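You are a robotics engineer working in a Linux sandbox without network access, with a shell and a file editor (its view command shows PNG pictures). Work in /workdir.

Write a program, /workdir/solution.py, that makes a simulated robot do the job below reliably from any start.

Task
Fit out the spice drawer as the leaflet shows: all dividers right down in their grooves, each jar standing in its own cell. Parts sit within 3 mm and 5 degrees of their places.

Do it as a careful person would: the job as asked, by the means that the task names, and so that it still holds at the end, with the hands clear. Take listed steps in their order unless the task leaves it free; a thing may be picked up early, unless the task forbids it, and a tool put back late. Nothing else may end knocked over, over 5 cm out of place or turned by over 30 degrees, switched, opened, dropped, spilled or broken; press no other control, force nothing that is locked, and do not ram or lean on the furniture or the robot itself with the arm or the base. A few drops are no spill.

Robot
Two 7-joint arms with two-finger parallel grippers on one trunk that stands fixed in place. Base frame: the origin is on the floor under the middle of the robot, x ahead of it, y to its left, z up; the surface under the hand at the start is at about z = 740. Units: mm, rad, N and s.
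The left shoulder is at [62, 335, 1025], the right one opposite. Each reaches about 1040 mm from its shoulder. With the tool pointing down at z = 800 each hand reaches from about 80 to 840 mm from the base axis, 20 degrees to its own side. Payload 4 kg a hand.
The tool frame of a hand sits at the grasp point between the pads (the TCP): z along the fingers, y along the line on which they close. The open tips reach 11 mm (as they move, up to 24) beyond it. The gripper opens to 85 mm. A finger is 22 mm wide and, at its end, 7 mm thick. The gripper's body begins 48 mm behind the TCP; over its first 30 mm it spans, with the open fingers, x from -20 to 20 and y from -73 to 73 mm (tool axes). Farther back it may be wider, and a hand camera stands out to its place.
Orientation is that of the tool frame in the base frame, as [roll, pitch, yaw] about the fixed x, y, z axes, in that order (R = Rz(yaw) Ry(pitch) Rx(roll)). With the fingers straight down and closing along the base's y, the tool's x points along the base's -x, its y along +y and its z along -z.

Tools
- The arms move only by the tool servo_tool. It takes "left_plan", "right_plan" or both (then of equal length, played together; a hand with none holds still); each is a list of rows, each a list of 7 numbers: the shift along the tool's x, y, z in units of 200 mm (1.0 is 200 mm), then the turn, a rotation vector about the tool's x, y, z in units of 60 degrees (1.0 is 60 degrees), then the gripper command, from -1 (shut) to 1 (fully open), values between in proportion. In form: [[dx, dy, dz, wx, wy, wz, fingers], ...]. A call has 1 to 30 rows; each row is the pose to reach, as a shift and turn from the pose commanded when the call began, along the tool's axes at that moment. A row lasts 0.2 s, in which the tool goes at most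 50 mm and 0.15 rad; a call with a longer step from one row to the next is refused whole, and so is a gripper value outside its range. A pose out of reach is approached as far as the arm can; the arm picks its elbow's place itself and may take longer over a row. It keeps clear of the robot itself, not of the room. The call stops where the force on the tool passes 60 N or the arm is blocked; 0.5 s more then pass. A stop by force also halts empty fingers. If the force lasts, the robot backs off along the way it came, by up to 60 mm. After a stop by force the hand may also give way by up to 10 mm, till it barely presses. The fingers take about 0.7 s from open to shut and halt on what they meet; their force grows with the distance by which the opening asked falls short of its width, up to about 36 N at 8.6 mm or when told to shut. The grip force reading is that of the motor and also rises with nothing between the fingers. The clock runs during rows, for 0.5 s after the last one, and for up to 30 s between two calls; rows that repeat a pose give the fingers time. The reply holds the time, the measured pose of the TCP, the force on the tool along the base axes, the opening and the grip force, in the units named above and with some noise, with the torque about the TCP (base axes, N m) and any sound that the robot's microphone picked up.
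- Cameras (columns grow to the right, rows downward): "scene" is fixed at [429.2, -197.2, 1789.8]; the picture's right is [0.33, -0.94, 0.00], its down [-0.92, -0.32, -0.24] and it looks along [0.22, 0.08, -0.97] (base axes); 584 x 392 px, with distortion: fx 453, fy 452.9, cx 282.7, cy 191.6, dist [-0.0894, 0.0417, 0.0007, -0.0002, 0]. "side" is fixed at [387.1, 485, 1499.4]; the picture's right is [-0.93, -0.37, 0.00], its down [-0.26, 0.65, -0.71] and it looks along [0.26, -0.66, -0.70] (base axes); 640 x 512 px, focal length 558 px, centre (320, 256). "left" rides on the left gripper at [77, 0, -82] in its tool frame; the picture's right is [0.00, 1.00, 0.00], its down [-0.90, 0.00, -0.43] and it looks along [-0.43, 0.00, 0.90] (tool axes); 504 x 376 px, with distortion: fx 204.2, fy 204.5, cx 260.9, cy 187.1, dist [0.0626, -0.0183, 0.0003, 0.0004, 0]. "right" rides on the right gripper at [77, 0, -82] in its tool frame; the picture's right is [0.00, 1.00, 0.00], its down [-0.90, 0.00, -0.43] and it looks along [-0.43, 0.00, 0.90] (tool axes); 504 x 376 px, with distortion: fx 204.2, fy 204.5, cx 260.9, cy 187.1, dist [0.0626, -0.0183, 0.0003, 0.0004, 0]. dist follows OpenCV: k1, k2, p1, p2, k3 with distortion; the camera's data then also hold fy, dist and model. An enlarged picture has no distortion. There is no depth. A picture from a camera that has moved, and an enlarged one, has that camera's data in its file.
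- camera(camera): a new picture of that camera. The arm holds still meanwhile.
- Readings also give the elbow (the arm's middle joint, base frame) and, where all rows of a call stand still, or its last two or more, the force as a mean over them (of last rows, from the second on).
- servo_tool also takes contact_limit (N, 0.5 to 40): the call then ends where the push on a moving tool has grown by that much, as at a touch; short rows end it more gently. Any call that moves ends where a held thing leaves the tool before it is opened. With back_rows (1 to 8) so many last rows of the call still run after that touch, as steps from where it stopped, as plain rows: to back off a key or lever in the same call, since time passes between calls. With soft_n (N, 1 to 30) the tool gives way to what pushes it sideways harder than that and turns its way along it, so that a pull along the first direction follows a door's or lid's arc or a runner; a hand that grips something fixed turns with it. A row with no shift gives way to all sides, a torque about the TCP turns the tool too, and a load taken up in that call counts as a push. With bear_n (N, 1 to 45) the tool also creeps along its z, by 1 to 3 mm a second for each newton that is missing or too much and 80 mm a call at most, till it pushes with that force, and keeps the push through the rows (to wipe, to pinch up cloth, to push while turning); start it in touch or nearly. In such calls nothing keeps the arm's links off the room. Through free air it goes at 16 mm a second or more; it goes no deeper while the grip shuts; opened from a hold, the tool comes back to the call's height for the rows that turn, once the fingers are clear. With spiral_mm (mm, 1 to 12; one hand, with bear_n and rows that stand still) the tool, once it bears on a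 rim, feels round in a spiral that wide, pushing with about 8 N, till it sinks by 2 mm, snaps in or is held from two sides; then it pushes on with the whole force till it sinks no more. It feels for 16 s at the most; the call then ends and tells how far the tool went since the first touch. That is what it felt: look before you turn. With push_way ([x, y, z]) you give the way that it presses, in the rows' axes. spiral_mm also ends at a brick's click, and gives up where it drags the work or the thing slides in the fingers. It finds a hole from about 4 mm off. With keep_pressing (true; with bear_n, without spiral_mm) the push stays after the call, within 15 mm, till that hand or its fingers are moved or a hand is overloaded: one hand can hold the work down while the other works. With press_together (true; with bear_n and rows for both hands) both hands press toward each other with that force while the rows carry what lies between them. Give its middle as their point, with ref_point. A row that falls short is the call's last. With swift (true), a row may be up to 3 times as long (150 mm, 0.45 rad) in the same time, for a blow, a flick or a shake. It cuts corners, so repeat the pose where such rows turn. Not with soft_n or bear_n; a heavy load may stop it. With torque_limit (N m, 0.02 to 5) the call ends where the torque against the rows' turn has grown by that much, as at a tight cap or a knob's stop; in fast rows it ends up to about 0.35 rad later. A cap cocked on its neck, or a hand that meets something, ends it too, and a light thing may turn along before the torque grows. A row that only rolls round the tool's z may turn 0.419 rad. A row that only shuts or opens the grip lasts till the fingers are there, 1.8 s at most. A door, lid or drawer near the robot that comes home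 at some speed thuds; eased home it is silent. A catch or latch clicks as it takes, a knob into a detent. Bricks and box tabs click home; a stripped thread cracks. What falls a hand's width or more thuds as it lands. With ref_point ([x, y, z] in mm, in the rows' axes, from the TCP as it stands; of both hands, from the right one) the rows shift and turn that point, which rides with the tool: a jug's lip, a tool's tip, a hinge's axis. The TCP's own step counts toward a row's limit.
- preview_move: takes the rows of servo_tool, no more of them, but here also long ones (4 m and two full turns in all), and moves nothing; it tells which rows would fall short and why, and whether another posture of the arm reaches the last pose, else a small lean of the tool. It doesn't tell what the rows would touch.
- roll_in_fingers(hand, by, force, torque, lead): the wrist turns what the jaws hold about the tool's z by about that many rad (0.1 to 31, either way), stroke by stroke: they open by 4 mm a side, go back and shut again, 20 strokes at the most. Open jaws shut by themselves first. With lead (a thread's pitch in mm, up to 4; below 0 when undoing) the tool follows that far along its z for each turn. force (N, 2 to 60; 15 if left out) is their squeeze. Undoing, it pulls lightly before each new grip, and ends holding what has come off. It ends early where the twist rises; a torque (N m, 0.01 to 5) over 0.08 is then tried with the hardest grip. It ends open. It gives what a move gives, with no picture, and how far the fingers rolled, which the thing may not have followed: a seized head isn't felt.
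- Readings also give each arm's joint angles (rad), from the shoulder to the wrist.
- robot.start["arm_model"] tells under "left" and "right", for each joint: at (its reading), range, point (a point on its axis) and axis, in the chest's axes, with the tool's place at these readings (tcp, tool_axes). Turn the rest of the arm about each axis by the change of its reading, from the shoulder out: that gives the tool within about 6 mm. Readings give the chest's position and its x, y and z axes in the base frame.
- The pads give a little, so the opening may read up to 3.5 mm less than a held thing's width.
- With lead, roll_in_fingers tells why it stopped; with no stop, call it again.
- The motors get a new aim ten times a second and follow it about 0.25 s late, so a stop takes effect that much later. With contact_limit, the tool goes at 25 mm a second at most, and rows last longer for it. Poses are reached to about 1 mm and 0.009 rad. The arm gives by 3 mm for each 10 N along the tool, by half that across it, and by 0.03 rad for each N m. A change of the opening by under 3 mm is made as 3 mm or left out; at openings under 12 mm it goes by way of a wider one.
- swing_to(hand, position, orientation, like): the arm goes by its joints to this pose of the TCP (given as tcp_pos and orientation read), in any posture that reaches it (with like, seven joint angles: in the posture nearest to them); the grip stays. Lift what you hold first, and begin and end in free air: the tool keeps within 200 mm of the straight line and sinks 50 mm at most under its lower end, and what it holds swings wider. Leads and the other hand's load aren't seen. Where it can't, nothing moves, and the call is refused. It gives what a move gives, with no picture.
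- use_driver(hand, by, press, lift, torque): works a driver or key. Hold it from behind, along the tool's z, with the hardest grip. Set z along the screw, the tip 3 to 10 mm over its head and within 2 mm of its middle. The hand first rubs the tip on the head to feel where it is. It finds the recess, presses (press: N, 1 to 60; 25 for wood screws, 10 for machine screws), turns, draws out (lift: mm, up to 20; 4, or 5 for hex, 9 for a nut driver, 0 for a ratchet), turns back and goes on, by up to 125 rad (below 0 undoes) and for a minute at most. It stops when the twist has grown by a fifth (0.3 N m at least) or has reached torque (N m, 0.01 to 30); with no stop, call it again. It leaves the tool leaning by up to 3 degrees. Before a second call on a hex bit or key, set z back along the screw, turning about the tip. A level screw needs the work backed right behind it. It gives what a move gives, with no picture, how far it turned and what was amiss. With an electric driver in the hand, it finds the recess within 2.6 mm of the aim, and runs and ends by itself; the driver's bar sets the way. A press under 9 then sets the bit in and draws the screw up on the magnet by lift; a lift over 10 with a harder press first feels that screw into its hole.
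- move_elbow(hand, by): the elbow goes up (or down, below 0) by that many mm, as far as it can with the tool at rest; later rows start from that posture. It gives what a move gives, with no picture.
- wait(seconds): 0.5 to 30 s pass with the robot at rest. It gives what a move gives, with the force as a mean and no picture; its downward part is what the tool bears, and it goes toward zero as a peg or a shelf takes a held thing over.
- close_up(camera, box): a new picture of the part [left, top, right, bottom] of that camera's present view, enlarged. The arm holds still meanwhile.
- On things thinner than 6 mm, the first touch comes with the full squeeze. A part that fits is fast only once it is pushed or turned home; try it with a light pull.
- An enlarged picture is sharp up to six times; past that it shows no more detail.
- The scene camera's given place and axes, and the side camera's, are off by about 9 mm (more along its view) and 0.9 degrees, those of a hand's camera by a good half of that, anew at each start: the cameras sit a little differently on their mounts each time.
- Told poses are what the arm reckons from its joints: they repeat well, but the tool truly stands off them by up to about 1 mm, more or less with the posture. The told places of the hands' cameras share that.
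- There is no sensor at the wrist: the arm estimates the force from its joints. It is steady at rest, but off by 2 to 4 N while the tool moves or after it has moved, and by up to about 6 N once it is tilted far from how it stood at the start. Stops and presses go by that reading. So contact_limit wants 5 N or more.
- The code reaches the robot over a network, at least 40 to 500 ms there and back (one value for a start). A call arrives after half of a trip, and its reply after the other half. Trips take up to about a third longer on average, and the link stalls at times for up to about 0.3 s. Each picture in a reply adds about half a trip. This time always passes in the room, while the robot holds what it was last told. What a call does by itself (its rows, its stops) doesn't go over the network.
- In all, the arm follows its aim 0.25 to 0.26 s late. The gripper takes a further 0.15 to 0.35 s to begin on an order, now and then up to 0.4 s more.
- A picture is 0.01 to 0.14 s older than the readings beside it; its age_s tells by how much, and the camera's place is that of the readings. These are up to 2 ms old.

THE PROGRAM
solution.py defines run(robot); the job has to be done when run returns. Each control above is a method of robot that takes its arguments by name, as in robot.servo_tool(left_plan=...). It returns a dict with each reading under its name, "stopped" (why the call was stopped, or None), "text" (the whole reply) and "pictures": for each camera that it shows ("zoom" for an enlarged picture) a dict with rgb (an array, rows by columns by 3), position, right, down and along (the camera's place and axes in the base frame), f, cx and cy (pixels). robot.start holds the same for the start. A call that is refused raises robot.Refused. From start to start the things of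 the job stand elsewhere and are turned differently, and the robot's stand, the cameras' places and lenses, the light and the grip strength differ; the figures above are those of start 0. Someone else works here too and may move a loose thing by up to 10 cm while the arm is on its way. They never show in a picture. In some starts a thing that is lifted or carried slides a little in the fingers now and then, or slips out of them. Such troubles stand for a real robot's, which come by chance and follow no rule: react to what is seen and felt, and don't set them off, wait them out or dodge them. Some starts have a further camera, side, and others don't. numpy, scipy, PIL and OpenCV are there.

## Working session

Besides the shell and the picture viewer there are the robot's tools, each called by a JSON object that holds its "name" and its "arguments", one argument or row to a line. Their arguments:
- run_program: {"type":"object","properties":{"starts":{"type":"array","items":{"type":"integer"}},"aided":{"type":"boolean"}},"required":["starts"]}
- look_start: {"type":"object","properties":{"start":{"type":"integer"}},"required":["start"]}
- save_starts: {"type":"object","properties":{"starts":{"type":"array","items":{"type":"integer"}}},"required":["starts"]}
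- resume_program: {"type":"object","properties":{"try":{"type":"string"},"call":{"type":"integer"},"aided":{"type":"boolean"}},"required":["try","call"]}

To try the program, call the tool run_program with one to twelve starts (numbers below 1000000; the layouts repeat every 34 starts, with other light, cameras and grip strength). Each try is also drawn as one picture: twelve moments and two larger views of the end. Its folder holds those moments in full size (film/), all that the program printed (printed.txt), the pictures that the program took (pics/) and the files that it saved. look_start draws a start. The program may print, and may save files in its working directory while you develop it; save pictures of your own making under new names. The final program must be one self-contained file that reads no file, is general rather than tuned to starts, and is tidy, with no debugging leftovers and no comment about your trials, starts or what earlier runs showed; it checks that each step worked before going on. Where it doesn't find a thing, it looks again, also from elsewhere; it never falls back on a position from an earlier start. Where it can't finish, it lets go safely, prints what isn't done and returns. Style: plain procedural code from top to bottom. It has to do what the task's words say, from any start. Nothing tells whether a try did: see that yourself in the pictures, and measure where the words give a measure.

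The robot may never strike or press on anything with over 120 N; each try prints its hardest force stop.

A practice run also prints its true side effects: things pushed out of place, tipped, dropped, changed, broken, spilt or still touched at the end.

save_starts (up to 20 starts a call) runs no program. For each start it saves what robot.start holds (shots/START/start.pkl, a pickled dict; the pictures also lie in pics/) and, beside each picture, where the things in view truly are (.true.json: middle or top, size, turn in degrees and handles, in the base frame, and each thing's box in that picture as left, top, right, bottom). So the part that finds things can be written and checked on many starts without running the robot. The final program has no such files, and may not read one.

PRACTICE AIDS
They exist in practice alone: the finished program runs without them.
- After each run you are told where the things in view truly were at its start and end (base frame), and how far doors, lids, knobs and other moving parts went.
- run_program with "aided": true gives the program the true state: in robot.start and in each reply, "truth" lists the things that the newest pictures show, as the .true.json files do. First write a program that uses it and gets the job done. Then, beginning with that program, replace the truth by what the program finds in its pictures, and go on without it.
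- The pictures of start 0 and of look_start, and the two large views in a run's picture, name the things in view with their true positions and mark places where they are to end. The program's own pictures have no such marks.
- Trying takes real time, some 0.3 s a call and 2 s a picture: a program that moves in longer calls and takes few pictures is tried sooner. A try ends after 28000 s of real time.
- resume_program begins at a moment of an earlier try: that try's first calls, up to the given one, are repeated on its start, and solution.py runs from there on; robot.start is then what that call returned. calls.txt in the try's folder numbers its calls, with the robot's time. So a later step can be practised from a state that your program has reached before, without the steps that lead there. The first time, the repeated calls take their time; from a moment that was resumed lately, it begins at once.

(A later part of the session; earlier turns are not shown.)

```bash
cd /workdir && ls && wc -l src/*.py dev/*.py && cat mk.sh && cat src/a_head.py
```

```text
dev
mk.sh
old
pics
runs
sh.sh
shots
solution.py
src
start0
tmp
   338 src/a_head.py
   250 src/b_see.py
   172 src/c_move.py
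   290 src/d_find.py
   189 src/e_plan.py
   310 src/g_job.py
   148 dev/aided1.py
    66 dev/base0.py
    68 dev/dbg.py
     4 dev/ed.py
     8 dev/lastpics.py
    26 dev/lib.py
     9 dev/logv.py
    12 dev/mont.py
     1 dev/plain.py
    29 dev/run2.py
    25 dev/run3.py
    11 dev/t1.py
    12 dev/t2.py
     9 dev/t3.py
    17 dev/t_clear.py
    33 dev/t_col.py
    33 dev/t_col2.py
    17 dev/t_col3.py
    10 dev/t_drawer.py
    17 dev/t_fall.py
     6 dev/t_jar.py
    30 dev/t_jar2.py
    16 dev/t_plan.py
    16 dev/t_survey.py
    16 dev/t_wb.py
     8 dev/truth.py
    45 dev/v0.py
  2241 total
#!/bin/sh
cd /workdir && cat src/*.py dev/dbg.py ${1:+dev/$1} > solution.py && python3 -c "import solution" && wc -l solution.py
"""Fits out the spice drawer: three long dividers, four short ones, then the four jars.

Poses are 4x4 matrices in the base frame (mm, rad). The drawer's frame lies on the mat under the
middle of its inside, x to the right as seen from its front, y to its back. The frame of a divider
or jar lies in the middle of its top, with x along the divider.
"""
from functools import lru_cache
from itertools import product

import cv2
import numpy as np
from scipy.ndimage import gaussian_filter1d
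from scipy.optimize import least_squares
from scipy.spatial.transform import Rotation

# The kit.
TABLE_Z, MAT_Z = 740.0, 754.0
PITCH = 54.0
HALF_U, HALF_V, WALL, WALL_TOP, FLOOR = 132.0, 105.0, 12.0, 76.0, 12.0
GROOVE, MOUTH = 6.8, 10.8
PANEL_HALF, PANEL_BACK, PANEL_FRONT, PANEL_TOP = 157.0, -117.0, -136.0, 92.0
LENGTH = {"long": 270.0, "short": 216.0}
SLOTS = {"long": (-81.0, -27.0, 27.0, 81.0), "short": (-54.0, 0.0, 54.0)}
THICK, DIVIDER_HEIGHT = 6.0, 56.0
JARS = ("chili", "mustard", "parsley", "pepper")
KINDS = (*LENGTH, *JARS)
JAR_RADIUS, JAR_HEIGHT = 22.0, 90.0
ENTRY = WALL_TOP - FLOOR  # a part is this far above its seat as it enters the drawer
SEATED = 3.5  # a part that is seen this near to its place is in it
LABEL = (-40.5, -67.0)
# Lowest and highest log(red / green), log(blue / green) and log(brightness) of each colour.
COLOURS = {"long": ((0.0, -0.55, 4.2), (0.33, -0.15, 6)), "short": ((0.2, -0.92, 3.1), (0.78, -0.1, 5.25)),
           "chili": ((0.7, -0.7, 3.5), (2, 0.2, 6)), "mustard": ((0, -4, 4.0), (0.55, -0.8, 6)),
           "parsley": ((-0.8, -1.3, 3.3), (-0.16, -0.4, 6)), "pepper": ((-0.02, -0.28, 2.5), (0.26, 0.06, 4.55)),
           "white": ((-0.15, -0.16, 4.6), (0.17, 0.15, 6))}

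# The robot.
HANDS = ("left", "right")
SIDE, OTHER = {"left": 1, "right": -1}, {"left": "right", "right": "left"}
SHOULDER = {"left": np.array([62.0, 335.0, 1025.0]), "right": np.array([62.0, -335.0, 1025.0])}
UPPER_ARM, FOREARM, WRIST_TO_TCP = 420.8, 314.4, 309.5
WRIST_REACH, WRIST_BEND, MAX_HEADING = 714.0, 1.95, 1.95
EASY_POSTURE = [-0.4, 0.3, 0.2, 1.6, 0.0, 1.4, 0.0]
OPEN = 85.0
PICK_PLAY, HANDOVER_PLAY = 11.0, 16.0  # the jaws go round a part this much wider than it is
PUSH_GAP = 7.0
GRAZE = 2.0  # the fingertips may be aimed this near to the mat and the drawer's floor
CLEAR_Z = MAT_Z + FLOOR + JAR_HEIGHT + 22  # whatever is carried passes above this height


class Setback(Exception):
    """A step has not worked."""


# ---------------------------------------------------------------- geometry

def nudge(six):
    """The pose, or stack of poses, for a shift and a rotation vector."""
    six = np.array(six, float)
    pose = np.tile(np.eye(4), (*six.shape[:-1], 1, 1))
    turn = Rotation.from_rotvec(six[..., 3:].reshape(-1, 3)).as_matrix()
    pose[..., :3, :3], pose[..., :3, 3] = turn.reshape(*six.shape[:-1], 3, 3), six[..., :3]
    return pose


def frame(position=(0, 0, 0), turn=(0, 0, 0)):
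    return nudge([*position, *turn])


def upright(x, y, z, yaw=0.0):
    return frame((x, y, z), (0, 0, yaw))


def grid(*values):
    """The poses for all combinations of these values of the six freedoms."""
    return nudge(np.stack(np.meshgrid(*values), -1).reshape(-1, 6))


def combined(*stacks):
    """The products of one pose from each of these stacks, for all choices."""
    poses = np.eye(4)[None]
    for stack in stacks:
        poses = (poses[:, None] @ np.reshape(stack, (-1, 4, 4))).reshape(-1, 4, 4)
    return poses


def spread(limit, step):
    return step * np.arange(-int(limit / step), int(limit / step) + 1)


def inverse(pose):
    return np.linalg.inv(pose)


def apply(pose, points):
    moved = np.atleast_2d(points) @ pose[..., :3, :3].swapaxes(-1, -2) + pose[..., None, :3, 3]
    return moved if np.ndim(points) > 1 else moved[..., 0, :]


def turn_of(pose):
    return Rotation.from_matrix(pose[:3, :3]).as_rotvec()


def yaw_of(pose):
    return np.arctan2(pose[..., 1, 0], pose[..., 0, 0])


def wrap(angle, period=2 * np.pi):
    return (angle + period / 2) % period - period / 2


def raised(pose, by):
    return frame((0, 0, by)) @ pose


def at_height(pose, z):
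    return raised(pose, z - pose[2, 3])


def gap_between(a, b):
    """Distance and angle between two poses."""
    return np.linalg.norm(a[:3, 3] - b[:3, 3]), np.linalg.norm(turn_of(inverse(a) @ b))


def hand_pose(position, heading, lean, cant=0.0):
    """Fingers down, the camera on the side of `heading`, the wrist leaning away from that side and canted."""
    pose = frame(position)
    pose[:3, :3] = Rotation.from_euler("xyz", (np.pi + cant, -lean, heading)).as_matrix()
    return pose


def angles_of(pose):
    """Heading, lean and cant of a hand."""
    return np.array([yaw_of(pose), np.arcsin(np.clip(pose[2, 0], -1, 1)), np.arctan2(-pose[2, 1], -pose[2, 2])])


# ---------------------------------------------------------------- shapes

def height_of(kind):
    return JAR_HEIGHT if kind in JARS else DIVIDER_HEIGHT


def width_in(kind, grip):
    """How wide a part is between the fingers, for the tool's pose in its frame or its pose in the tool's."""
    return 2 * JAR_RADIUS if kind in JARS else THICK if abs(grip[1, 1]) > 0.7 else DIVIDER_HEIGHT


def middle_of(kind, pose):
    return pose[..., :3, 3] - height_of(kind) / 2 * pose[..., :3, 2]


def places_of(kind):
    """Where the leaflet puts parts of this kind, in the drawer's frame."""
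    top = FLOOR + height_of(kind)
    if kind == "long":
        return [upright(0, PITCH * k, top) for k in (1, 0, -1)]
    if kind == "short":
        return [upright(PITCH * k, 0, top, np.pi / 2) for k in (-1.5, -0.5, 0.5, 1.5)]
    return [upright(PITCH * (JARS.index(kind) - 2), 1.5 * PITCH, top)]


def box(pose, low, high, is_round=False):
    return pose, np.array(low, float), np.array(high, float), is_round


def drawer_boxes(pose):
    u, v = HALF_U + WALL, HALF_V + WALL
    return [box(pose, (HALF_U, -v, 0), (u, v, WALL_TOP)), box(pose, (-u, -v, 0), (-HALF_U, v, WALL_TOP)),
            box(pose, (-u, HALF_V, 0), (u, v, WALL_TOP)), box(pose, (-u, -v, 0), (u, -HALF_V, WALL_TOP)),
            box(pose, (-PANEL_HALF, PANEL_FRONT, 0), (PANEL_HALF, PANEL_BACK, PANEL_TOP)),
            box(pose, (-u, -v, 0), (u, v, FLOOR - GRAZE))]


def part_box(kind, pose):
    x, y = (JAR_RADIUS, JAR_RADIUS) if kind in JARS else (LENGTH[kind] / 2, THICK / 2)
    return box(pose, (-x, -y, -height_of(kind)), (x, y, 0), kind in JARS)


def lowest_of(kind, pose):
    """The height of a part's lowest point."""
    if kind in JARS:
        upness = np.abs(pose[..., 2, 2]).clip(0, 1)
        return middle_of(kind, pose)[..., 2] - JAR_HEIGHT / 2 * upness - JAR_RADIUS * np.sqrt(1 - upness ** 2)
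    return middle_of(kind, pose)[..., 2] - np.abs(pose[..., 2, :3]) @ (LENGTH[kind], THICK, DIVIDER_HEIGHT) / 2


def body_points(kind):
    """Points on the middle plane of a divider, or on the axis of a jar."""
    if kind in JARS:
        return np.array([(0, 0, z) for z in range(-75, -10, 15)], float)
    return np.array(list(product(np.linspace(-0.45, 0.45, 19) * LENGTH[kind], [0], (-10, -28, -46))))


def tip_depth(opening):
    """How far the finger tips reach beyond the TCP."""
    return np.sqrt(57.15 ** 2 - (opening / 2 - 5.7) ** 2) - 32.8


def gripper_boxes(pose, opening):
    tip, y = tip_depth(opening), opening / 2
    boxes = [box(pose, (-21, -74, -130), (21, 74, -50)), box(pose, (-42, -42, -340), (42, 42, -80))]
    for side in (-1, 1):
        for x, inner, outer, back, front in ((12.5, y - 1, y + 14, tip - 40, tip + 2),
                                             (21, min(y - 3, 8), y + 42, -60, tip - 37)):
            low, high = sorted((side * inner, side * outer))
            boxes.append(box(pose, (-x, low, back), (x, high, front)))
    return boxes


@lru_cache
def gripper_points(opening):
    """Points on the outline of the gripper and its camera, in the tool frame."""
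    tip, y = tip_depth(opening), opening / 2
    rings = np.array([(11, y, tip), (11, y + 7, tip), (10, y + 13, tip - 7), (10, y + 13, tip - 22),
                      (12, y + 14, tip - 37), (14, y + 29, tip - 45), (14, y + 32, tip - 51),
                      (14, 0.6 * y + 45, -50), (14, 0.2 * y + 62, -64), (38, 38, -85), (42, 42, -130), (42, 42, -200)])
    rings = [*rings, *(rings[1:] + rings[:-1]) / 2, (20, y + 12, tip - 42), (20, 30, -50)]
    points = [(a * x, b * y, z) for x, y, z in rings for a in (-1, 0, 1) for b in (-1, 1)]
    return np.array(points + list(product((-60, 65, 98), (-18, 18), [-72])))


def distances(points, boxes):
    """Every point's distance from the nearest of the boxes; below 0 inside one."""
    nearest = np.full(points.shape[:-1], np.inf)
    for pose, low, high, is_round in boxes:
        local = (points - pose[:3, 3]) @ pose[:3, :3]
        gaps = np.maximum(low - local, local - high)
        if is_round:
            gaps[..., 0], gaps[..., 1] = np.hypot(local[..., 0], local[..., 1]) - high[0], -high[0]
        nearest = np.minimum(nearest, np.linalg.norm(np.maximum(gaps, 0), axis=-1) + np.minimum(gaps.max(-1), 0))
    return nearest


def clearance(poses, points, boxes):
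    """For a pose, or each of a stack, how far the points that it carries stay from the boxes."""
    return distances(apply(poses, points), boxes).min(-1)


def line(start, end, faces=((0, 0, 1), (0, 0, 1)), bright=(0, 0, 0), spacing=5.0):
    """Samples of a straight edge: rows of point, direction, way to the brighter side, and the two faces' normals."""
    start, end = np.array(start, float), np.array(end, float)
    length = np.linalg.norm(end - start)
    count = max(1, round(length / spacing))
    return [(start + (end - start) * (k + 0.5) / count, (end - start) / length, bright, *faces)
            for k in range(count)]


def patch(xs, ys, zs, normal):
    """Samples of a surface, in rows like those of an edge but with no direction."""
    return [(point, (0, 0, 0), (0, 0, 0), normal, normal) for point in product(xs, ys, zs)]


def moved_edges(pose, edges):
    edges = edges @ pose[:3, :3].T
    edges[:, 0] += pose[:3, 3]
    return edges


def divider_edges(kind):
    """All edges of a divider and of its slots, and its surfaces."""
    half, rows, (x, y, z) = LENGTH[kind] / 2, [], np.eye(3)
    slots_up = 1 if kind == "long" else -1
    for up in (1, -1):
        level = (up - 1) * DIVIDER_HEIGHT / 2 * z
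        mouths = [slot + side * MOUTH / 2 for slot in SLOTS[kind] for side in (-1, 1) if up == slots_up]
        ends = sorted([-half, half] + mouths)
        for start, end in zip(ends[::2], ends[1::2]):
            for side, at in ((-1, start), (1, end)):
                rim = level + side * THICK / 2 * y
                rows += line(rim + (start + 2) * x, rim + (end - 2) * x, (up * z, side * y), spacing=7)
                rows += line(level + at * x - y, level + at * x + y, (up * z, up * z), spacing=0.7)
    for face, side in product((-1, 1), (-1, 1)):
        middle = face * THICK / 2 * y - DIVIDER_HEIGHT / 2 * z
        corner = middle + side * half * x
        rows += line(corner - 25 * z, corner + 25 * z, (face * y, side * x), spacing=4)
        for slot in SLOTS[kind]:
            flank = middle + (slot + side * GROOVE / 2) * x
            rows += line(flank + slots_up * 4 * z, flank + slots_up * 24 * z, (face * y, face * y), spacing=7)
    solid = [at for at in np.linspace(5 - half, half - 5, 21) if np.abs(np.subtract(SLOTS[kind], at)).min() > 8]
    for side in (-1, 1):
        rows += patch(solid, [side * THICK / 2], [-14, -42], side * y)
        rows += patch(solid, [0], [(side - 1) * DIVIDER_HEIGHT / 2], side * z)
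    return np.array(rows, float)


def jar_edges():
    """The rims, label, flanks and surfaces of a jar, as they show to a camera on the side of its x."""
    rows, (x, _, z) = [], np.eye(3)
    for angle in np.radians(np.arange(0, 360, 10)):
        out = np.array([np.cos(angle), np.sin(angle), 0])
        for radius, level, face, bright in ((21.2, 0, z, 0 * z), (21, 2 - JAR_HEIGHT, -z, 0 * z),
                                            (JAR_RADIUS, LABEL[0], out, -z), (JAR_RADIUS, LABEL[1], out, z)):
            rows.append((radius * out + level * z, np.cross(z, out), bright, face, out))
    for side in (-1, 1):
        flank = JAR_RADIUS * np.array([0.1, side * 0.99, 0])
        rows += line(flank - 3 * z, flank - (JAR_HEIGHT - 5) * z, [x / 4] * 2, spacing=5)
        rows += patch((-11, 0, 11), (-11, 0, 11), [(side - 1) * JAR_HEIGHT / 2], side * z)
    rows += patch([19], (-11, 0, 11), (-8, -20, -32, -76), x / 3)
    return np.array(rows, float)


@lru_cache
def part_edges(kind):
    return jar_edges() if kind in JARS else divider_edges(kind)


def drawer_edges(fitted):
    """Rims, front panel and empty grooves of the drawer, and the tops of the dividers that are fitted in it."""
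    rows, taken = [], [place[:2, 3] for kind, place in fitted if kind not in JARS]
    for across, along, half, cells in ((0, 1, HALF_U, 4), (1, 0, HALF_V, 5)):
        out, side_way, up = np.eye(3)[[across, along, 2]]
        for side in (-1, 1):
            face, end = side * half * out, (cells * PITCH / 2 - 4) * side_way
            if across == 0 or side == 1:
                rim = face + side * WALL * out + WALL_TOP * up
                rows += line(rim - end, rim + end, bright=-side * out)
            for k in np.arange(cells) - (cells - 1) / 2:
                middle = face + k * PITCH * side_way + WALL_TOP * up
                rows += line(middle - 19 * side_way, middle + 19 * side_way, bright=side * out)
            for k in np.arange(cells - 1) - (cells - 2) / 2:
                empty = all(np.linalg.norm(k * PITCH * side_way[:2] - xy) > 1 for xy in taken)
                for flank in (-1, 1) if empty else ():
                    foot = face + (k * PITCH + flank * GROOVE / 2) * side_way
                    rows += line(foot + 25 * up, foot + (WALL_TOP - 7) * up, [-side * out] * 2, flank * side_way)
    rows += line((-150, PANEL_BACK, PANEL_TOP), (150, PANEL_BACK, PANEL_TOP), bright=(0, -1, 0), spacing=7)
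    rows += line((-150, PANEL_FRONT, PANEL_TOP), (150, PANEL_FRONT, PANEL_TOP), spacing=7)
    for side in (-1, 1):
        rows += line((side * PANEL_HALF, PANEL_FRONT + 3, PANEL_TOP), (side * PANEL_HALF, PANEL_BACK - 3, PANEL_TOP),
                     bright=(-side, 0, 0), spacing=3)
    rows += patch(range(-108, 109, 12), [(PANEL_BACK + PANEL_FRONT) / 2], [PANEL_TOP], (0, 0, 1))
    edges = [np.array(rows, float)]
    for kind, place in fitted:
        if kind not in JARS:
            top = divider_edges(kind)
            top = top[(top[:, 0, 2] == 0) & (top[:, 1, 0] == 1)][::3]
            top[:, 2] = -top[:, 4] * (kind == "long")
            edges.append(moved_edges(place, top))
    return np.concatenate(edges)
```

```bash
cd /workdir && cat src/b_see.py src/c_move.py
```

```text
# ---------------------------------------------------------------- pictures

def make_view(picture, mount=np.eye(4), hands=()):
    """An undistorted picture with its camera's pose as told and as corrected; `hands` are boxes that hide things."""
    left, _, right = np.linalg.svd(np.array([picture["right"], picture["down"], picture["along"]]).T)
    told = frame(picture["position"])
    told[:3, :3] = left @ right
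    image, size = picture["rgb"].astype(np.float32), picture["rgb"].shape[1::-1]
    f, centre = np.array([picture["f"], picture.get("fy", picture["f"])]), np.array([picture["cx"], picture["cy"]]) - 0.5
    inside = np.pad(np.ones((size[1] - 8, size[0] - 8), np.uint8), 4)
    if picture.get("dist") is not None:
        lens = np.array([[f[0], 0, centre[0]], [0, f[1], centre[1]], [0, 0, 1]])
        maps = cv2.initUndistortRectifyMap(lens, np.array(picture["dist"], float), None, lens, size, cv2.CV_32FC1)
        image = cv2.remap(image, *maps, cv2.INTER_CUBIC, borderMode=cv2.BORDER_REPLICATE)
        inside &= cv2.remap(inside, *maps, cv2.INTER_NEAREST)
    return {"told": told, "pose": told @ mount, "image": image, "inside": inside > 0, "f": f, "centre": centre,
            "hands": list(hands)}


def project(view, points):
    """Pixels of base-frame points; those that are not in front of the camera land far outside."""
    local = (points - view["pose"][:3, 3]) @ view["pose"][:3, :3]
    pixels = local[..., :2] / np.maximum(local[..., 2:], 1e-3) * view["f"] + view["centre"]
    return np.where(local[..., 2:] > 10, np.clip(pixels, -9999, 9999), -9999)


def pixel_index(view, pixels):
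    rows, columns = view["inside"].shape
    return (np.clip(pixels[..., 1] + 0.5, 0, rows - 1).astype(int),
            np.clip(pixels[..., 0] + 0.5, 0, columns - 1).astype(int))


def colours_at(view, pixels):
    flat = pixels.reshape(len(pixels), -1, 2).astype(np.float32)
    colours = cv2.remap(view["image"], flat, None, cv2.INTER_LINEAR, borderMode=cv2.BORDER_REPLICATE)
    return colours.reshape(*pixels.shape[:-1], 3)


def in_sight(view, points, boxes=()):
    """Which points lie inside the picture with neither a hand nor one of the boxes before them."""
    seen = view["inside"][pixel_index(view, project(view, points))]
    for pose, low, high, _ in [*boxes, *view["hands"]]:
        to_box = inverse(pose)
        start = apply(to_box, points)
        way = apply(to_box, view["pose"][:3, 3]) - start + 1e-9
        first, second = (low + 0.3 - start) / way, (high - 0.3 - start) / way
        enter, leave = np.minimum(first, second).max(1), np.maximum(first, second).min(1)
        seen &= (leave <= np.maximum(enter, 0)) | (enter >= 1)
    return seen


def model_of(kind):
    return {"edges": part_edges(kind), "colour": kind, "round": kind in JARS, "least": 0.1, "boxes": []}


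def drawer_model(fitted):
    return {"edges": drawer_edges(fitted), "colour": "white", "round": False, "least": 0.3,
            "boxes": drawer_boxes(np.eye(4)) + [part_box(kind, place) for kind, place in fitted]}


def colour_mask(view, colour):
    if colour not in view:
        red, green, blue = np.log(np.maximum(cv2.GaussianBlur(view["image"], (0, 0), 0.7), 0) + 2).transpose(2, 0, 1)
        hue = np.dstack([red - green, blue - green, np.maximum(red, green)])
        view[colour] = cv2.inRange(hue, *COLOURS[colour]) > 0
    return view[colour]


def facing(view, model, poses):
    """The camera's place in a model's frame, the spin that turns a round model to it, and which edges face it."""
    eye = ((view["pose"][:3, 3] - poses[:, :3, 3])[:, None] @ poses[:, :3, :3])[:, 0]
    spin = np.tile(np.eye(4), (len(poses), 1, 1))
    if model["round"]:
        away = np.hypot(eye[:, 0], eye[:, 1]) + 1e-9
        spin[:, 0, 0], spin[:, 1, 0] = eye[:, :2].T / away
        spin[:, 1, 1], spin[:, 0, 1] = spin[:, 0, 0], -spin[:, 1, 0]
        eye = np.stack([away, 0 * away, eye[:, 2]], 1)
    point, _, _, one, other = model["edges"].transpose(1, 0, 2)
    height = np.maximum(eye @ one.T - (point * one).sum(1), eye @ other.T - (point * other).sum(1))
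    return spin, height > 0.1 * np.linalg.norm(eye, axis=1, keepdims=True)


def edge_distances(view):
    """For each of eight directions, every pixel's distance from the nearest edge of that direction."""
    if "distances" not in view:
        smooth = 50 * np.log(cv2.GaussianBlur(np.maximum(view["image"], 0), (0, 0), 1.0) + 60)
        dx, dy = cv2.Sobel(smooth, -1, 1, 0), cv2.Sobel(smooth, -1, 0, 1)
        strongest = np.hypot(dx, dy).argmax(2)[..., None]
        dx, dy = (np.take_along_axis(d, strongest, 2)[..., 0] for d in (dx, dy))
        edges = cv2.Canny((16 * dx).astype(np.int16), (16 * dy).astype(np.int16), 80, 140, L2gradient=True) > 0
        angle = np.arctan2(dx, -dy)
        masks = [edges & (np.abs(wrap(angle - k * np.pi / 8, np.pi)) < 0.33) for k in range(8)]
        view["distances"] = np.array([cv2.distanceTransform((~mask).astype(np.uint8), cv2.DIST_L2, 3)
                                      for mask in masks])
    return view["distances"]


def score_poses(views, model, poses, tolerance):
    """For each pose, how well the pictures have the model's colour, and edges within `tolerance` mm of its edges."""
    total, count = np.zeros((len(poses), 2)), np.zeros((len(poses), 2))
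    point, direction = model["edges"][:, :2].transpose(1, 2, 0).astype(np.float32)
    is_edge = direction.any(0)
    sorts = np.stack([is_edge, ~is_edge], 1).astype(np.float32)
    for view in views:
        to_camera = inverse(view["pose"])
        reach = max(1.5, tolerance * view["f"][0] / max(np.median(apply(to_camera, poses[:, :3, 3])[:, 2]), 80))
        near = np.clip(1 - edge_distances(view) / reach, 0, 1)
        colour = cv2.dilate(colour_mask(view, model["colour"]).astype(np.float32), np.ones((int(reach) | 1,) * 2))
        near = np.array([layer - 0.5 * cv2.blur(layer, (int(4 * reach + 9),) * 2) for layer in near] + [colour])
        for first in range(0, len(poses), 4000):
            some = slice(first, first + 4000)
            spin, seen = facing(view, model, poses[some])
            local = (to_camera @ poses[some] @ spin).astype(np.float32)
            where, way = local[:, :3, :3] @ point + local[:, :3, 3:], local[:, :3, :3] @ direction
            ray = where[:, :2] / np.maximum(where[:, 2:], 1)
            way = way[:, :2] - ray * way[:, 2:]
            layer = np.where(is_edge, np.rint(np.arctan2(way[:, 1], way[:, 0]) * (8 / np.pi)).astype(int) % 8, 8)
            row, column = pixel_index(view, ray.transpose(0, 2, 1) * view["f"] + view["centre"])
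            inside = view["inside"][row, column]
            total[some] += (near[layer, row, column] * (seen & inside)) @ sorts
            count[some] += (seen * (0.5 + 0.5 * inside)) @ sorts
    return total / (count + 1) @ (1, 0.6)


def thinned(model, samples):
    return {**model, "edges": model["edges"][np.unique(np.linspace(0, len(model["edges"]) - 1, samples).astype(int))]}


def best_apart(model, poses, scores, count, apart):
    """Up to `count` of the best poses, none within `apart` mm of a better one."""
    order, chosen = np.argsort(-scores)[:10000], []
    marks = poses[order, :3] @ np.array([[0, 0, 0, 1], [0, 0, -50, 1], [0 if model["round"] else 80, 0, 0, 1]]).T
    while len(order) and len(chosen) < count:
        chosen.append(order[0])
        left = np.square(marks - marks[0]).sum(1).max(1) > apart ** 2
        order, marks = order[left], marks[left]
    return poses[chosen]


def search(views, model, poses, wander, tolerance, keep=6):
    """The best matches near the poses. Ever fewer are kept and improved by ever smaller steps, at first of `wander`."""
    rough, dice = thinned(model, 100), np.random.default_rng(0)
    scores = score_poses(views, rough, poses, tolerance)
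    for scale, count in ((0.7, 40), (0.5, 25), (0.4, 15), (0.3, 8), (0.2, 5), (0.2, 3), (0.12, 2), (0.08, 2)):
        poses = best_apart(model, poses, scores, keep * count, 1.2 * tolerance)
        steps = dice.normal(size=(max(25, 200 // count), 6)) * wander * scale
        steps *= dice.random(steps.shape) < 0.6
        tried = poses[:, None] @ nudge(np.r_[np.zeros((1, 6)), steps])
        scores = score_poses(views, rough if count > 8 else model, tried.reshape(-1, 4, 4), tolerance * scale)
        scores = scores.reshape(len(poses), -1)
        poses, scores = tried[np.arange(len(poses)), scores.argmax(1)], scores.max(1)
    return best_apart(model, poses, scores, keep, 3)


def visible_samples(view, pose, model, boxes):
    """The model's samples that a view shows: those of its edges, and the points of its surfaces."""
    spin, seen = facing(view, model, pose[None])
    rows = moved_edges(spin[0], model["edges"][seen[0]])
    boxes = [*boxes, *((pose @ place, *shape) for place, *shape in model["boxes"])]
    rows = rows[in_sight(view, apply(pose, rows[:, 0]), boxes)]
    return rows[rows[:, 1].any(1)], rows[~rows[:, 1].any(1), 0]


def credit(views, model, pose, boxes):
    """From 1, for a pose at which enough of the model shows and has its colour, down toward 0."""
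    shown, hits = 0, []
    for view in views:
        edges, points = visible_samples(view, pose, model, boxes)
        shown += len(edges) / len(model["edges"]) / len(views)
        hits += list(colour_mask(view, model["colour"])[pixel_index(view, project(view, apply(pose, points)))])
    return min(1, 0.2 + (sum(hits) + 1) / (len(hits) + 1)) * min(1, shown / model["least"])


def match_edges(view, pose, model, boxes, reach):
    """Looks up to `reach` pixels across each visible edge sample for a step in colour.

    Returns the samples' points, the steps' pixels, the search directions, and which steps were found.
    """
    edges = visible_samples(view, pose, model, boxes)[0]
    if not len(edges):
        return np.zeros((0, 3)), np.zeros((0, 2)), np.zeros((0, 2)), np.zeros(0, bool)
    point, direction, bright = moved_edges(pose, edges).transpose(1, 0, 2)[:3]
    pixel = project(view, point)
    along = project(view, point + direction) - pixel
    along /= np.linalg.norm(along, axis=1, keepdims=True) + 1e-9
    across = np.stack([-along[:, 1], along[:, 0]], 1)
    steps = np.arange(-reach - 2, reach + 2.01, 0.25)
    strips = (pixel[:, None, None] + steps[:, None, None] * across[:, None, None]
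              + np.arange(-1.5, 2)[:, None] * along[:, None, None])
    slope = 4 * gaussian_filter1d(colours_at(view, strips).mean(2), 2.5, axis=1, order=1)
    sign = np.sign(((project(view, point + bright) - pixel) * across).sum(1))[:, None]
    strength = np.where(sign == 0, np.linalg.norm(slope, axis=2), np.maximum(sign * slope.sum(2), 0) / 1.7)
    peak = (strength >= np.roll(strength, 1, 1)) & (strength > np.roll(strength, -1, 1)) & (np.abs(steps) <= reach)
    merit = peak * (strength > 2.5) * np.sqrt(strength) * np.exp(-(steps / reach) ** 2)
    best, row = np.clip(merit.argmax(1), 1, len(steps) - 2), np.arange(len(edges))
    before, top, after = (strength[row, best + k] for k in (-1, 0, 1))
    shift = steps[best] + 0.125 * (before - after) / np.minimum(before - 2 * top + after, -1e-6)
    return edges[:, 0], pixel + np.clip(shift, -reach, reach)[:, None] * across, across, merit.max(1) > 0


def edge_misses(view, pose, matches):
    points, pixels, across, found = matches
    return ((project(view, apply(pose, points[found])) - pixels[found]) * across[found]).sum(1)


def fit_pose(views, model, guess, slack, boxes=(), reaches=(4, 3, 2, 2)):
    """Moves a model from `guess` onto the pictures' edges; `slack` is how far each of its six freedoms may be off.

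    Returns the pose and the share of the visible edge samples that then agree.
    """
    slack, change = np.array(slack, float), np.zeros(6)

    def misses(x):
        pose = guess @ nudge(x * slack)
        return np.concatenate([edge_misses(view, pose, found) for view, found in zip(views, matches)])

    for reach in reaches:
        matches = [match_edges(view, guess @ nudge(change * slack), model, boxes, reach) for view in views]
        if sum(found[3].sum() for found in matches) < 15:
            return guess, 0.0
        for _ in range(3):
            miss = misses(change)
            slope = np.stack([(misses(change + 0.01 * axis) - miss) / 0.01 for axis in np.eye(6)], 1)
            weight = 4 * min(1, 100 / len(miss)) / (1 + (3 * miss / reach) ** 2)
            change -= np.linalg.solve(slope.T * weight @ slope + np.eye(6), slope.T * weight @ miss + change)
    agreeing = (np.abs(misses(change)) < 0.9).sum()
    return guess @ nudge(change * slack), agreeing / sum(len(found[3]) for found in matches)


def fits_among(views, model, poses, slack, boxes=()):
    """The fits from these first guesses, as (pose, merit), the best first. Wrong colours take from the merit."""
    fits = [fit_pose(views, model, pose, slack, boxes) for pose in poses]
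    fits = [(pose, share * credit(views, model, pose, boxes)) for pose, share in fits]
    return sorted(fits, key=lambda fit: -fit[1])


def solve_mount(views, poses, model, drawer):
    """The camera's offset on its mount, and the drawer's pose, that suit its poses in all views together."""
    slack = np.array([6, 6, 6, 0.012, 0.012, 0.012, 50, 50, 1.0, 0.002, 0.002, 0.3])
    matches = [match_edges(view, pose, model, (), 2) for view, pose in zip(views, poses)]

    def misses(x):
        mount, pose = nudge((x * slack)[:6]), drawer @ nudge((x * slack)[6:])
        return np.concatenate([edge_misses({**view, "pose": view["told"] @ mount}, pose, found)
                               for view, found in zip(views, matches)] + [3 * x])

    x = least_squares(misses, np.zeros(12), loss="soft_l1", f_scale=1.0).x
    return nudge((x * slack)[:6]), drawer @ nudge((x * slack)[6:]), np.percentile(np.abs(misses(x)), 85)


# ---------------------------------------------------------------- moving

def told_pose(job, hand):
    pose = frame(job["now"][hand + "_tcp_pos"])
    pose[:3, :3] = Rotation.from_euler("xyz", job["now"][hand + "_orientation"]).as_matrix()
    return pose


def width_of(job, hand):
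    return job["now"][hand + "_gripper_width"]


def play(job, hand, poses, **options):
    """One call of servo_tool through these poses. Returns why it stopped, or None."""
    rows = []
    for pose in poses:
        step = inverse(job["aim"][hand]) @ pose
        row = [*step[:3, 3] / 200, *turn_of(step) / (np.pi / 3), 2 * job["jaws"][hand] / OPEN - 1]
        rows.append([float(value) for value in row])
    job["now"] = job["robot"].servo_tool(**{hand + "_plan": rows}, **options)
    distance, angle = gap_between(told_pose(job, hand), poses[-1])
    astray = distance > 20 or angle > 0.1 or "out of reach" in job["now"]["text"]
    stopped = job["now"]["stopped"] or ("the arm fell short" if astray else None)
    job["aim"][hand] = told_pose(job, hand) if stopped else poses[-1]
    dbg_move(job, hand, poses, options)  #DBG
    return stopped


def try_move(job, hand, *targets, step=35.0, **options):
    """Moves straight from target to target, `step` mm a row. Returns why it stopped early, or None."""
    poses = [job["aim"][hand]]
    for target in targets:
        start = poses[-1]
        distance, angle = gap_between(start, target)
        turn, count = turn_of(inverse(start) @ target), int(max(distance / step, angle / 0.12)) + 1
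        for share in np.arange(1, count + 1) / count:
            poses.append(frame(share * (target[:3, 3] - start[:3, 3])) @ start @ frame(turn=share * turn))
    for first in range(1, len(poses), 28):
        stopped = play(job, hand, poses[first:first + 28], **options)
        if stopped:
            return stopped
    return None


def move(job, hand, *targets, **options):
    stopped = try_move(job, hand, *targets, **options)
    if stopped:
        raise Setback(f"the {hand} hand did not get through its move ({stopped})")


def set_jaws(job, hand, opening):
    job["jaws"][hand] = opening
    play(job, hand, [job["aim"][hand]] * 3)


def settle(job, hand, target, points=((0, 0, 0),)):
    """Goes to a pose close by, in free air, and takes out what the arm misses it by at these points of the tool."""
    for _ in range(4):
        move(job, hand, target, step=10)
        if (np.abs(apply(inverse(target) @ told_pose(job, hand), points) - points) < (1.3, 0.7, 1.8)).all():
            break
        job["aim"][hand] = told_pose(job, hand)


def wrist_of(pose):
    return pose[..., :3, 3] - WRIST_TO_TCP * pose[..., :3, 2]


def wrist_distance(hand, pose):
    return np.linalg.norm(wrist_of(pose) - SHOULDER[hand], axis=-1)


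def reachable(hand, pose):
    """Whether the arm gets to a pose, or to each of a stack, with its elbow up and its fingers pointing down."""
    wrist, span = wrist_of(pose) - SHOULDER[hand], wrist_distance(hand, pose)
    out = np.hypot(wrist[..., 0], wrist[..., 1])
    sag = np.arccos(np.clip((span ** 2 + FOREARM ** 2 - UPPER_ARM ** 2) / (2 * span * FOREARM), -1, 1))
    slope = np.arctan2(wrist[..., 2], out) - sag
    bend = np.cos(slope) * (wrist[..., :2] * pose[..., :2, 2]).sum(-1) / out + np.sin(slope) * pose[..., 2, 2]
    return ((np.abs(yaw_of(pose)) < MAX_HEADING) & (span < WRIST_REACH) & (out > 250)
            & (bend > np.cos(WRIST_BEND)) & (pose[..., 2, 2] < -0.5))


def backed_off(tool, by):
    """The pose from which the fingers come onto a part: as straight above it as the slant of their pads allows."""
    way = np.array([0, 0, 1]) - tool[2, 1] * tool[:3, 1]
    return frame(by * way / np.linalg.norm(way)) @ tool


def within_reach(hand, pose):
    """The pose, drawn level toward the shoulder as far as the arm needs."""
    for _ in range(100):
        if wrist_distance(hand, pose) <= WRIST_REACH:
            break
        way = (SHOULDER[hand] - pose[:3, 3] + WRIST_TO_TCP * pose[:3, 2]) * (1, 1, 0)
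        pose = frame(4 * way / np.linalg.norm(way)) @ pose
    return pose


def way_to(job, hand, target):
    """Poses that lead up, over and down to the target, with the hand and what it holds clear of the kit.

    The heading never passes the robot's own side, where the last wrist joint has its stop.
    """
    start, path = job["aim"][hand], []
    count = 2 + int(np.abs(angles_of(target) - angles_of(start)).max() / 0.3 + gap_between(start, target)[0] / 200)
    for position, angles in zip(np.linspace(start[:3, 3], target[:3, 3], count),
                                np.linspace(angles_of(start), angles_of(target), count)):
        pose = hand_pose(position, *angles)
        lowest = apply(pose, gripper_points(OPEN))[:, 2].min()
        if job["holder"] == hand:
            lowest = min(lowest, lowest_of(job["held"][0], pose @ job["held"][1]))
        path.append(within_reach(hand, raised(pose, max(0, CLEAR_Z - lowest))))
    return [*path, target]


def parking_pose(hand):
    """Out at the hand's own side, out of the other's way and of the scene camera's view."""
    return hand_pose((400, SIDE[hand] * 620, 1050), SIDE[hand] * 0.3, 0.1)


def is_twisted(job, hand):
    joints = np.array(job["now"][hand + "_joint angles"])
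    return (np.abs(joints[[0, 2, 4]]).max() > 1.9 or joints[[1, 3, 5]].min() < 0.05
            or abs(yaw_of(job["aim"][hand])) > MAX_HEADING + 0.5)


def unwind(job, hand):
    """Swings an arm from high up to its parking place, into a posture in which its joints are far from their stops."""
    here, pose = job["aim"][hand], parking_pose(hand)
    x, y, z = here[:3, 3]
    away = (min(0, 500 - x), SIDE[hand] * max(0, 200 - SIDE[hand] * y), max(0, 1020 - z))
    if np.linalg.norm(away) > 30:
        try_move(job, hand, *way_to(job, hand, within_reach(hand, frame(away) @ here)))
    try:
        job["now"] = job["robot"].swing_to(hand=hand, position=pose[:3, 3].tolist(), like=EASY_POSTURE,
                                           orientation=Rotation.from_matrix(pose[:3, :3]).as_euler("xyz").tolist())
    except job["robot"].Refused:
        dbg("SWING REFUSED")  #DBG
        return
    job["aim"][hand] = told_pose(job, hand)
    dbg_move(job, hand, [pose], {"contact_limit": "swing"})  #DBG


def go_empty(job, hand, target):
    """Takes an empty hand to a pose, by way of its parking place if the arm has to be unwound."""
    distance, angle = gap_between(job["aim"][hand], target)
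    if distance < 25 and angle < 0.1:
        return
    job["jaws"][hand] = OPEN
    if is_twisted(job, hand) or try_move(job, hand, *way_to(job, hand, target)):
        unwind(job, hand)
        move(job, hand, *way_to(job, hand, target))


def park(job, hand):
    go_empty(job, hand, parking_pose(hand))


def viewing_pose(hand, point, heading, lean, distance, dip=0.3):
    """A pose in which the hand's camera has the point `dip` rad from the tool's z toward the fingers."""
    pose = hand_pose((0, 0, 0), heading, lean)
    target = apply(pose, np.array([77 - distance * np.sin(dip), 0, -82 + distance * np.cos(dip)]))
    return within_reach(hand, frame(point - target) @ pose)


def watch(job, hand):
    """Stands a hand off at its own side, from where its camera looks slantwise at what is held over the drawer."""
    heading = -SIDE[hand] + np.clip(wrap(yaw_of(job["drawer"]), np.pi / 2), -0.15, 0.15)
    go_empty(job, hand, viewing_pose(hand, apply(job["drawer"], (0, 0, WALL_TOP + 20)), heading, 0.85, 560, 0.0))
```

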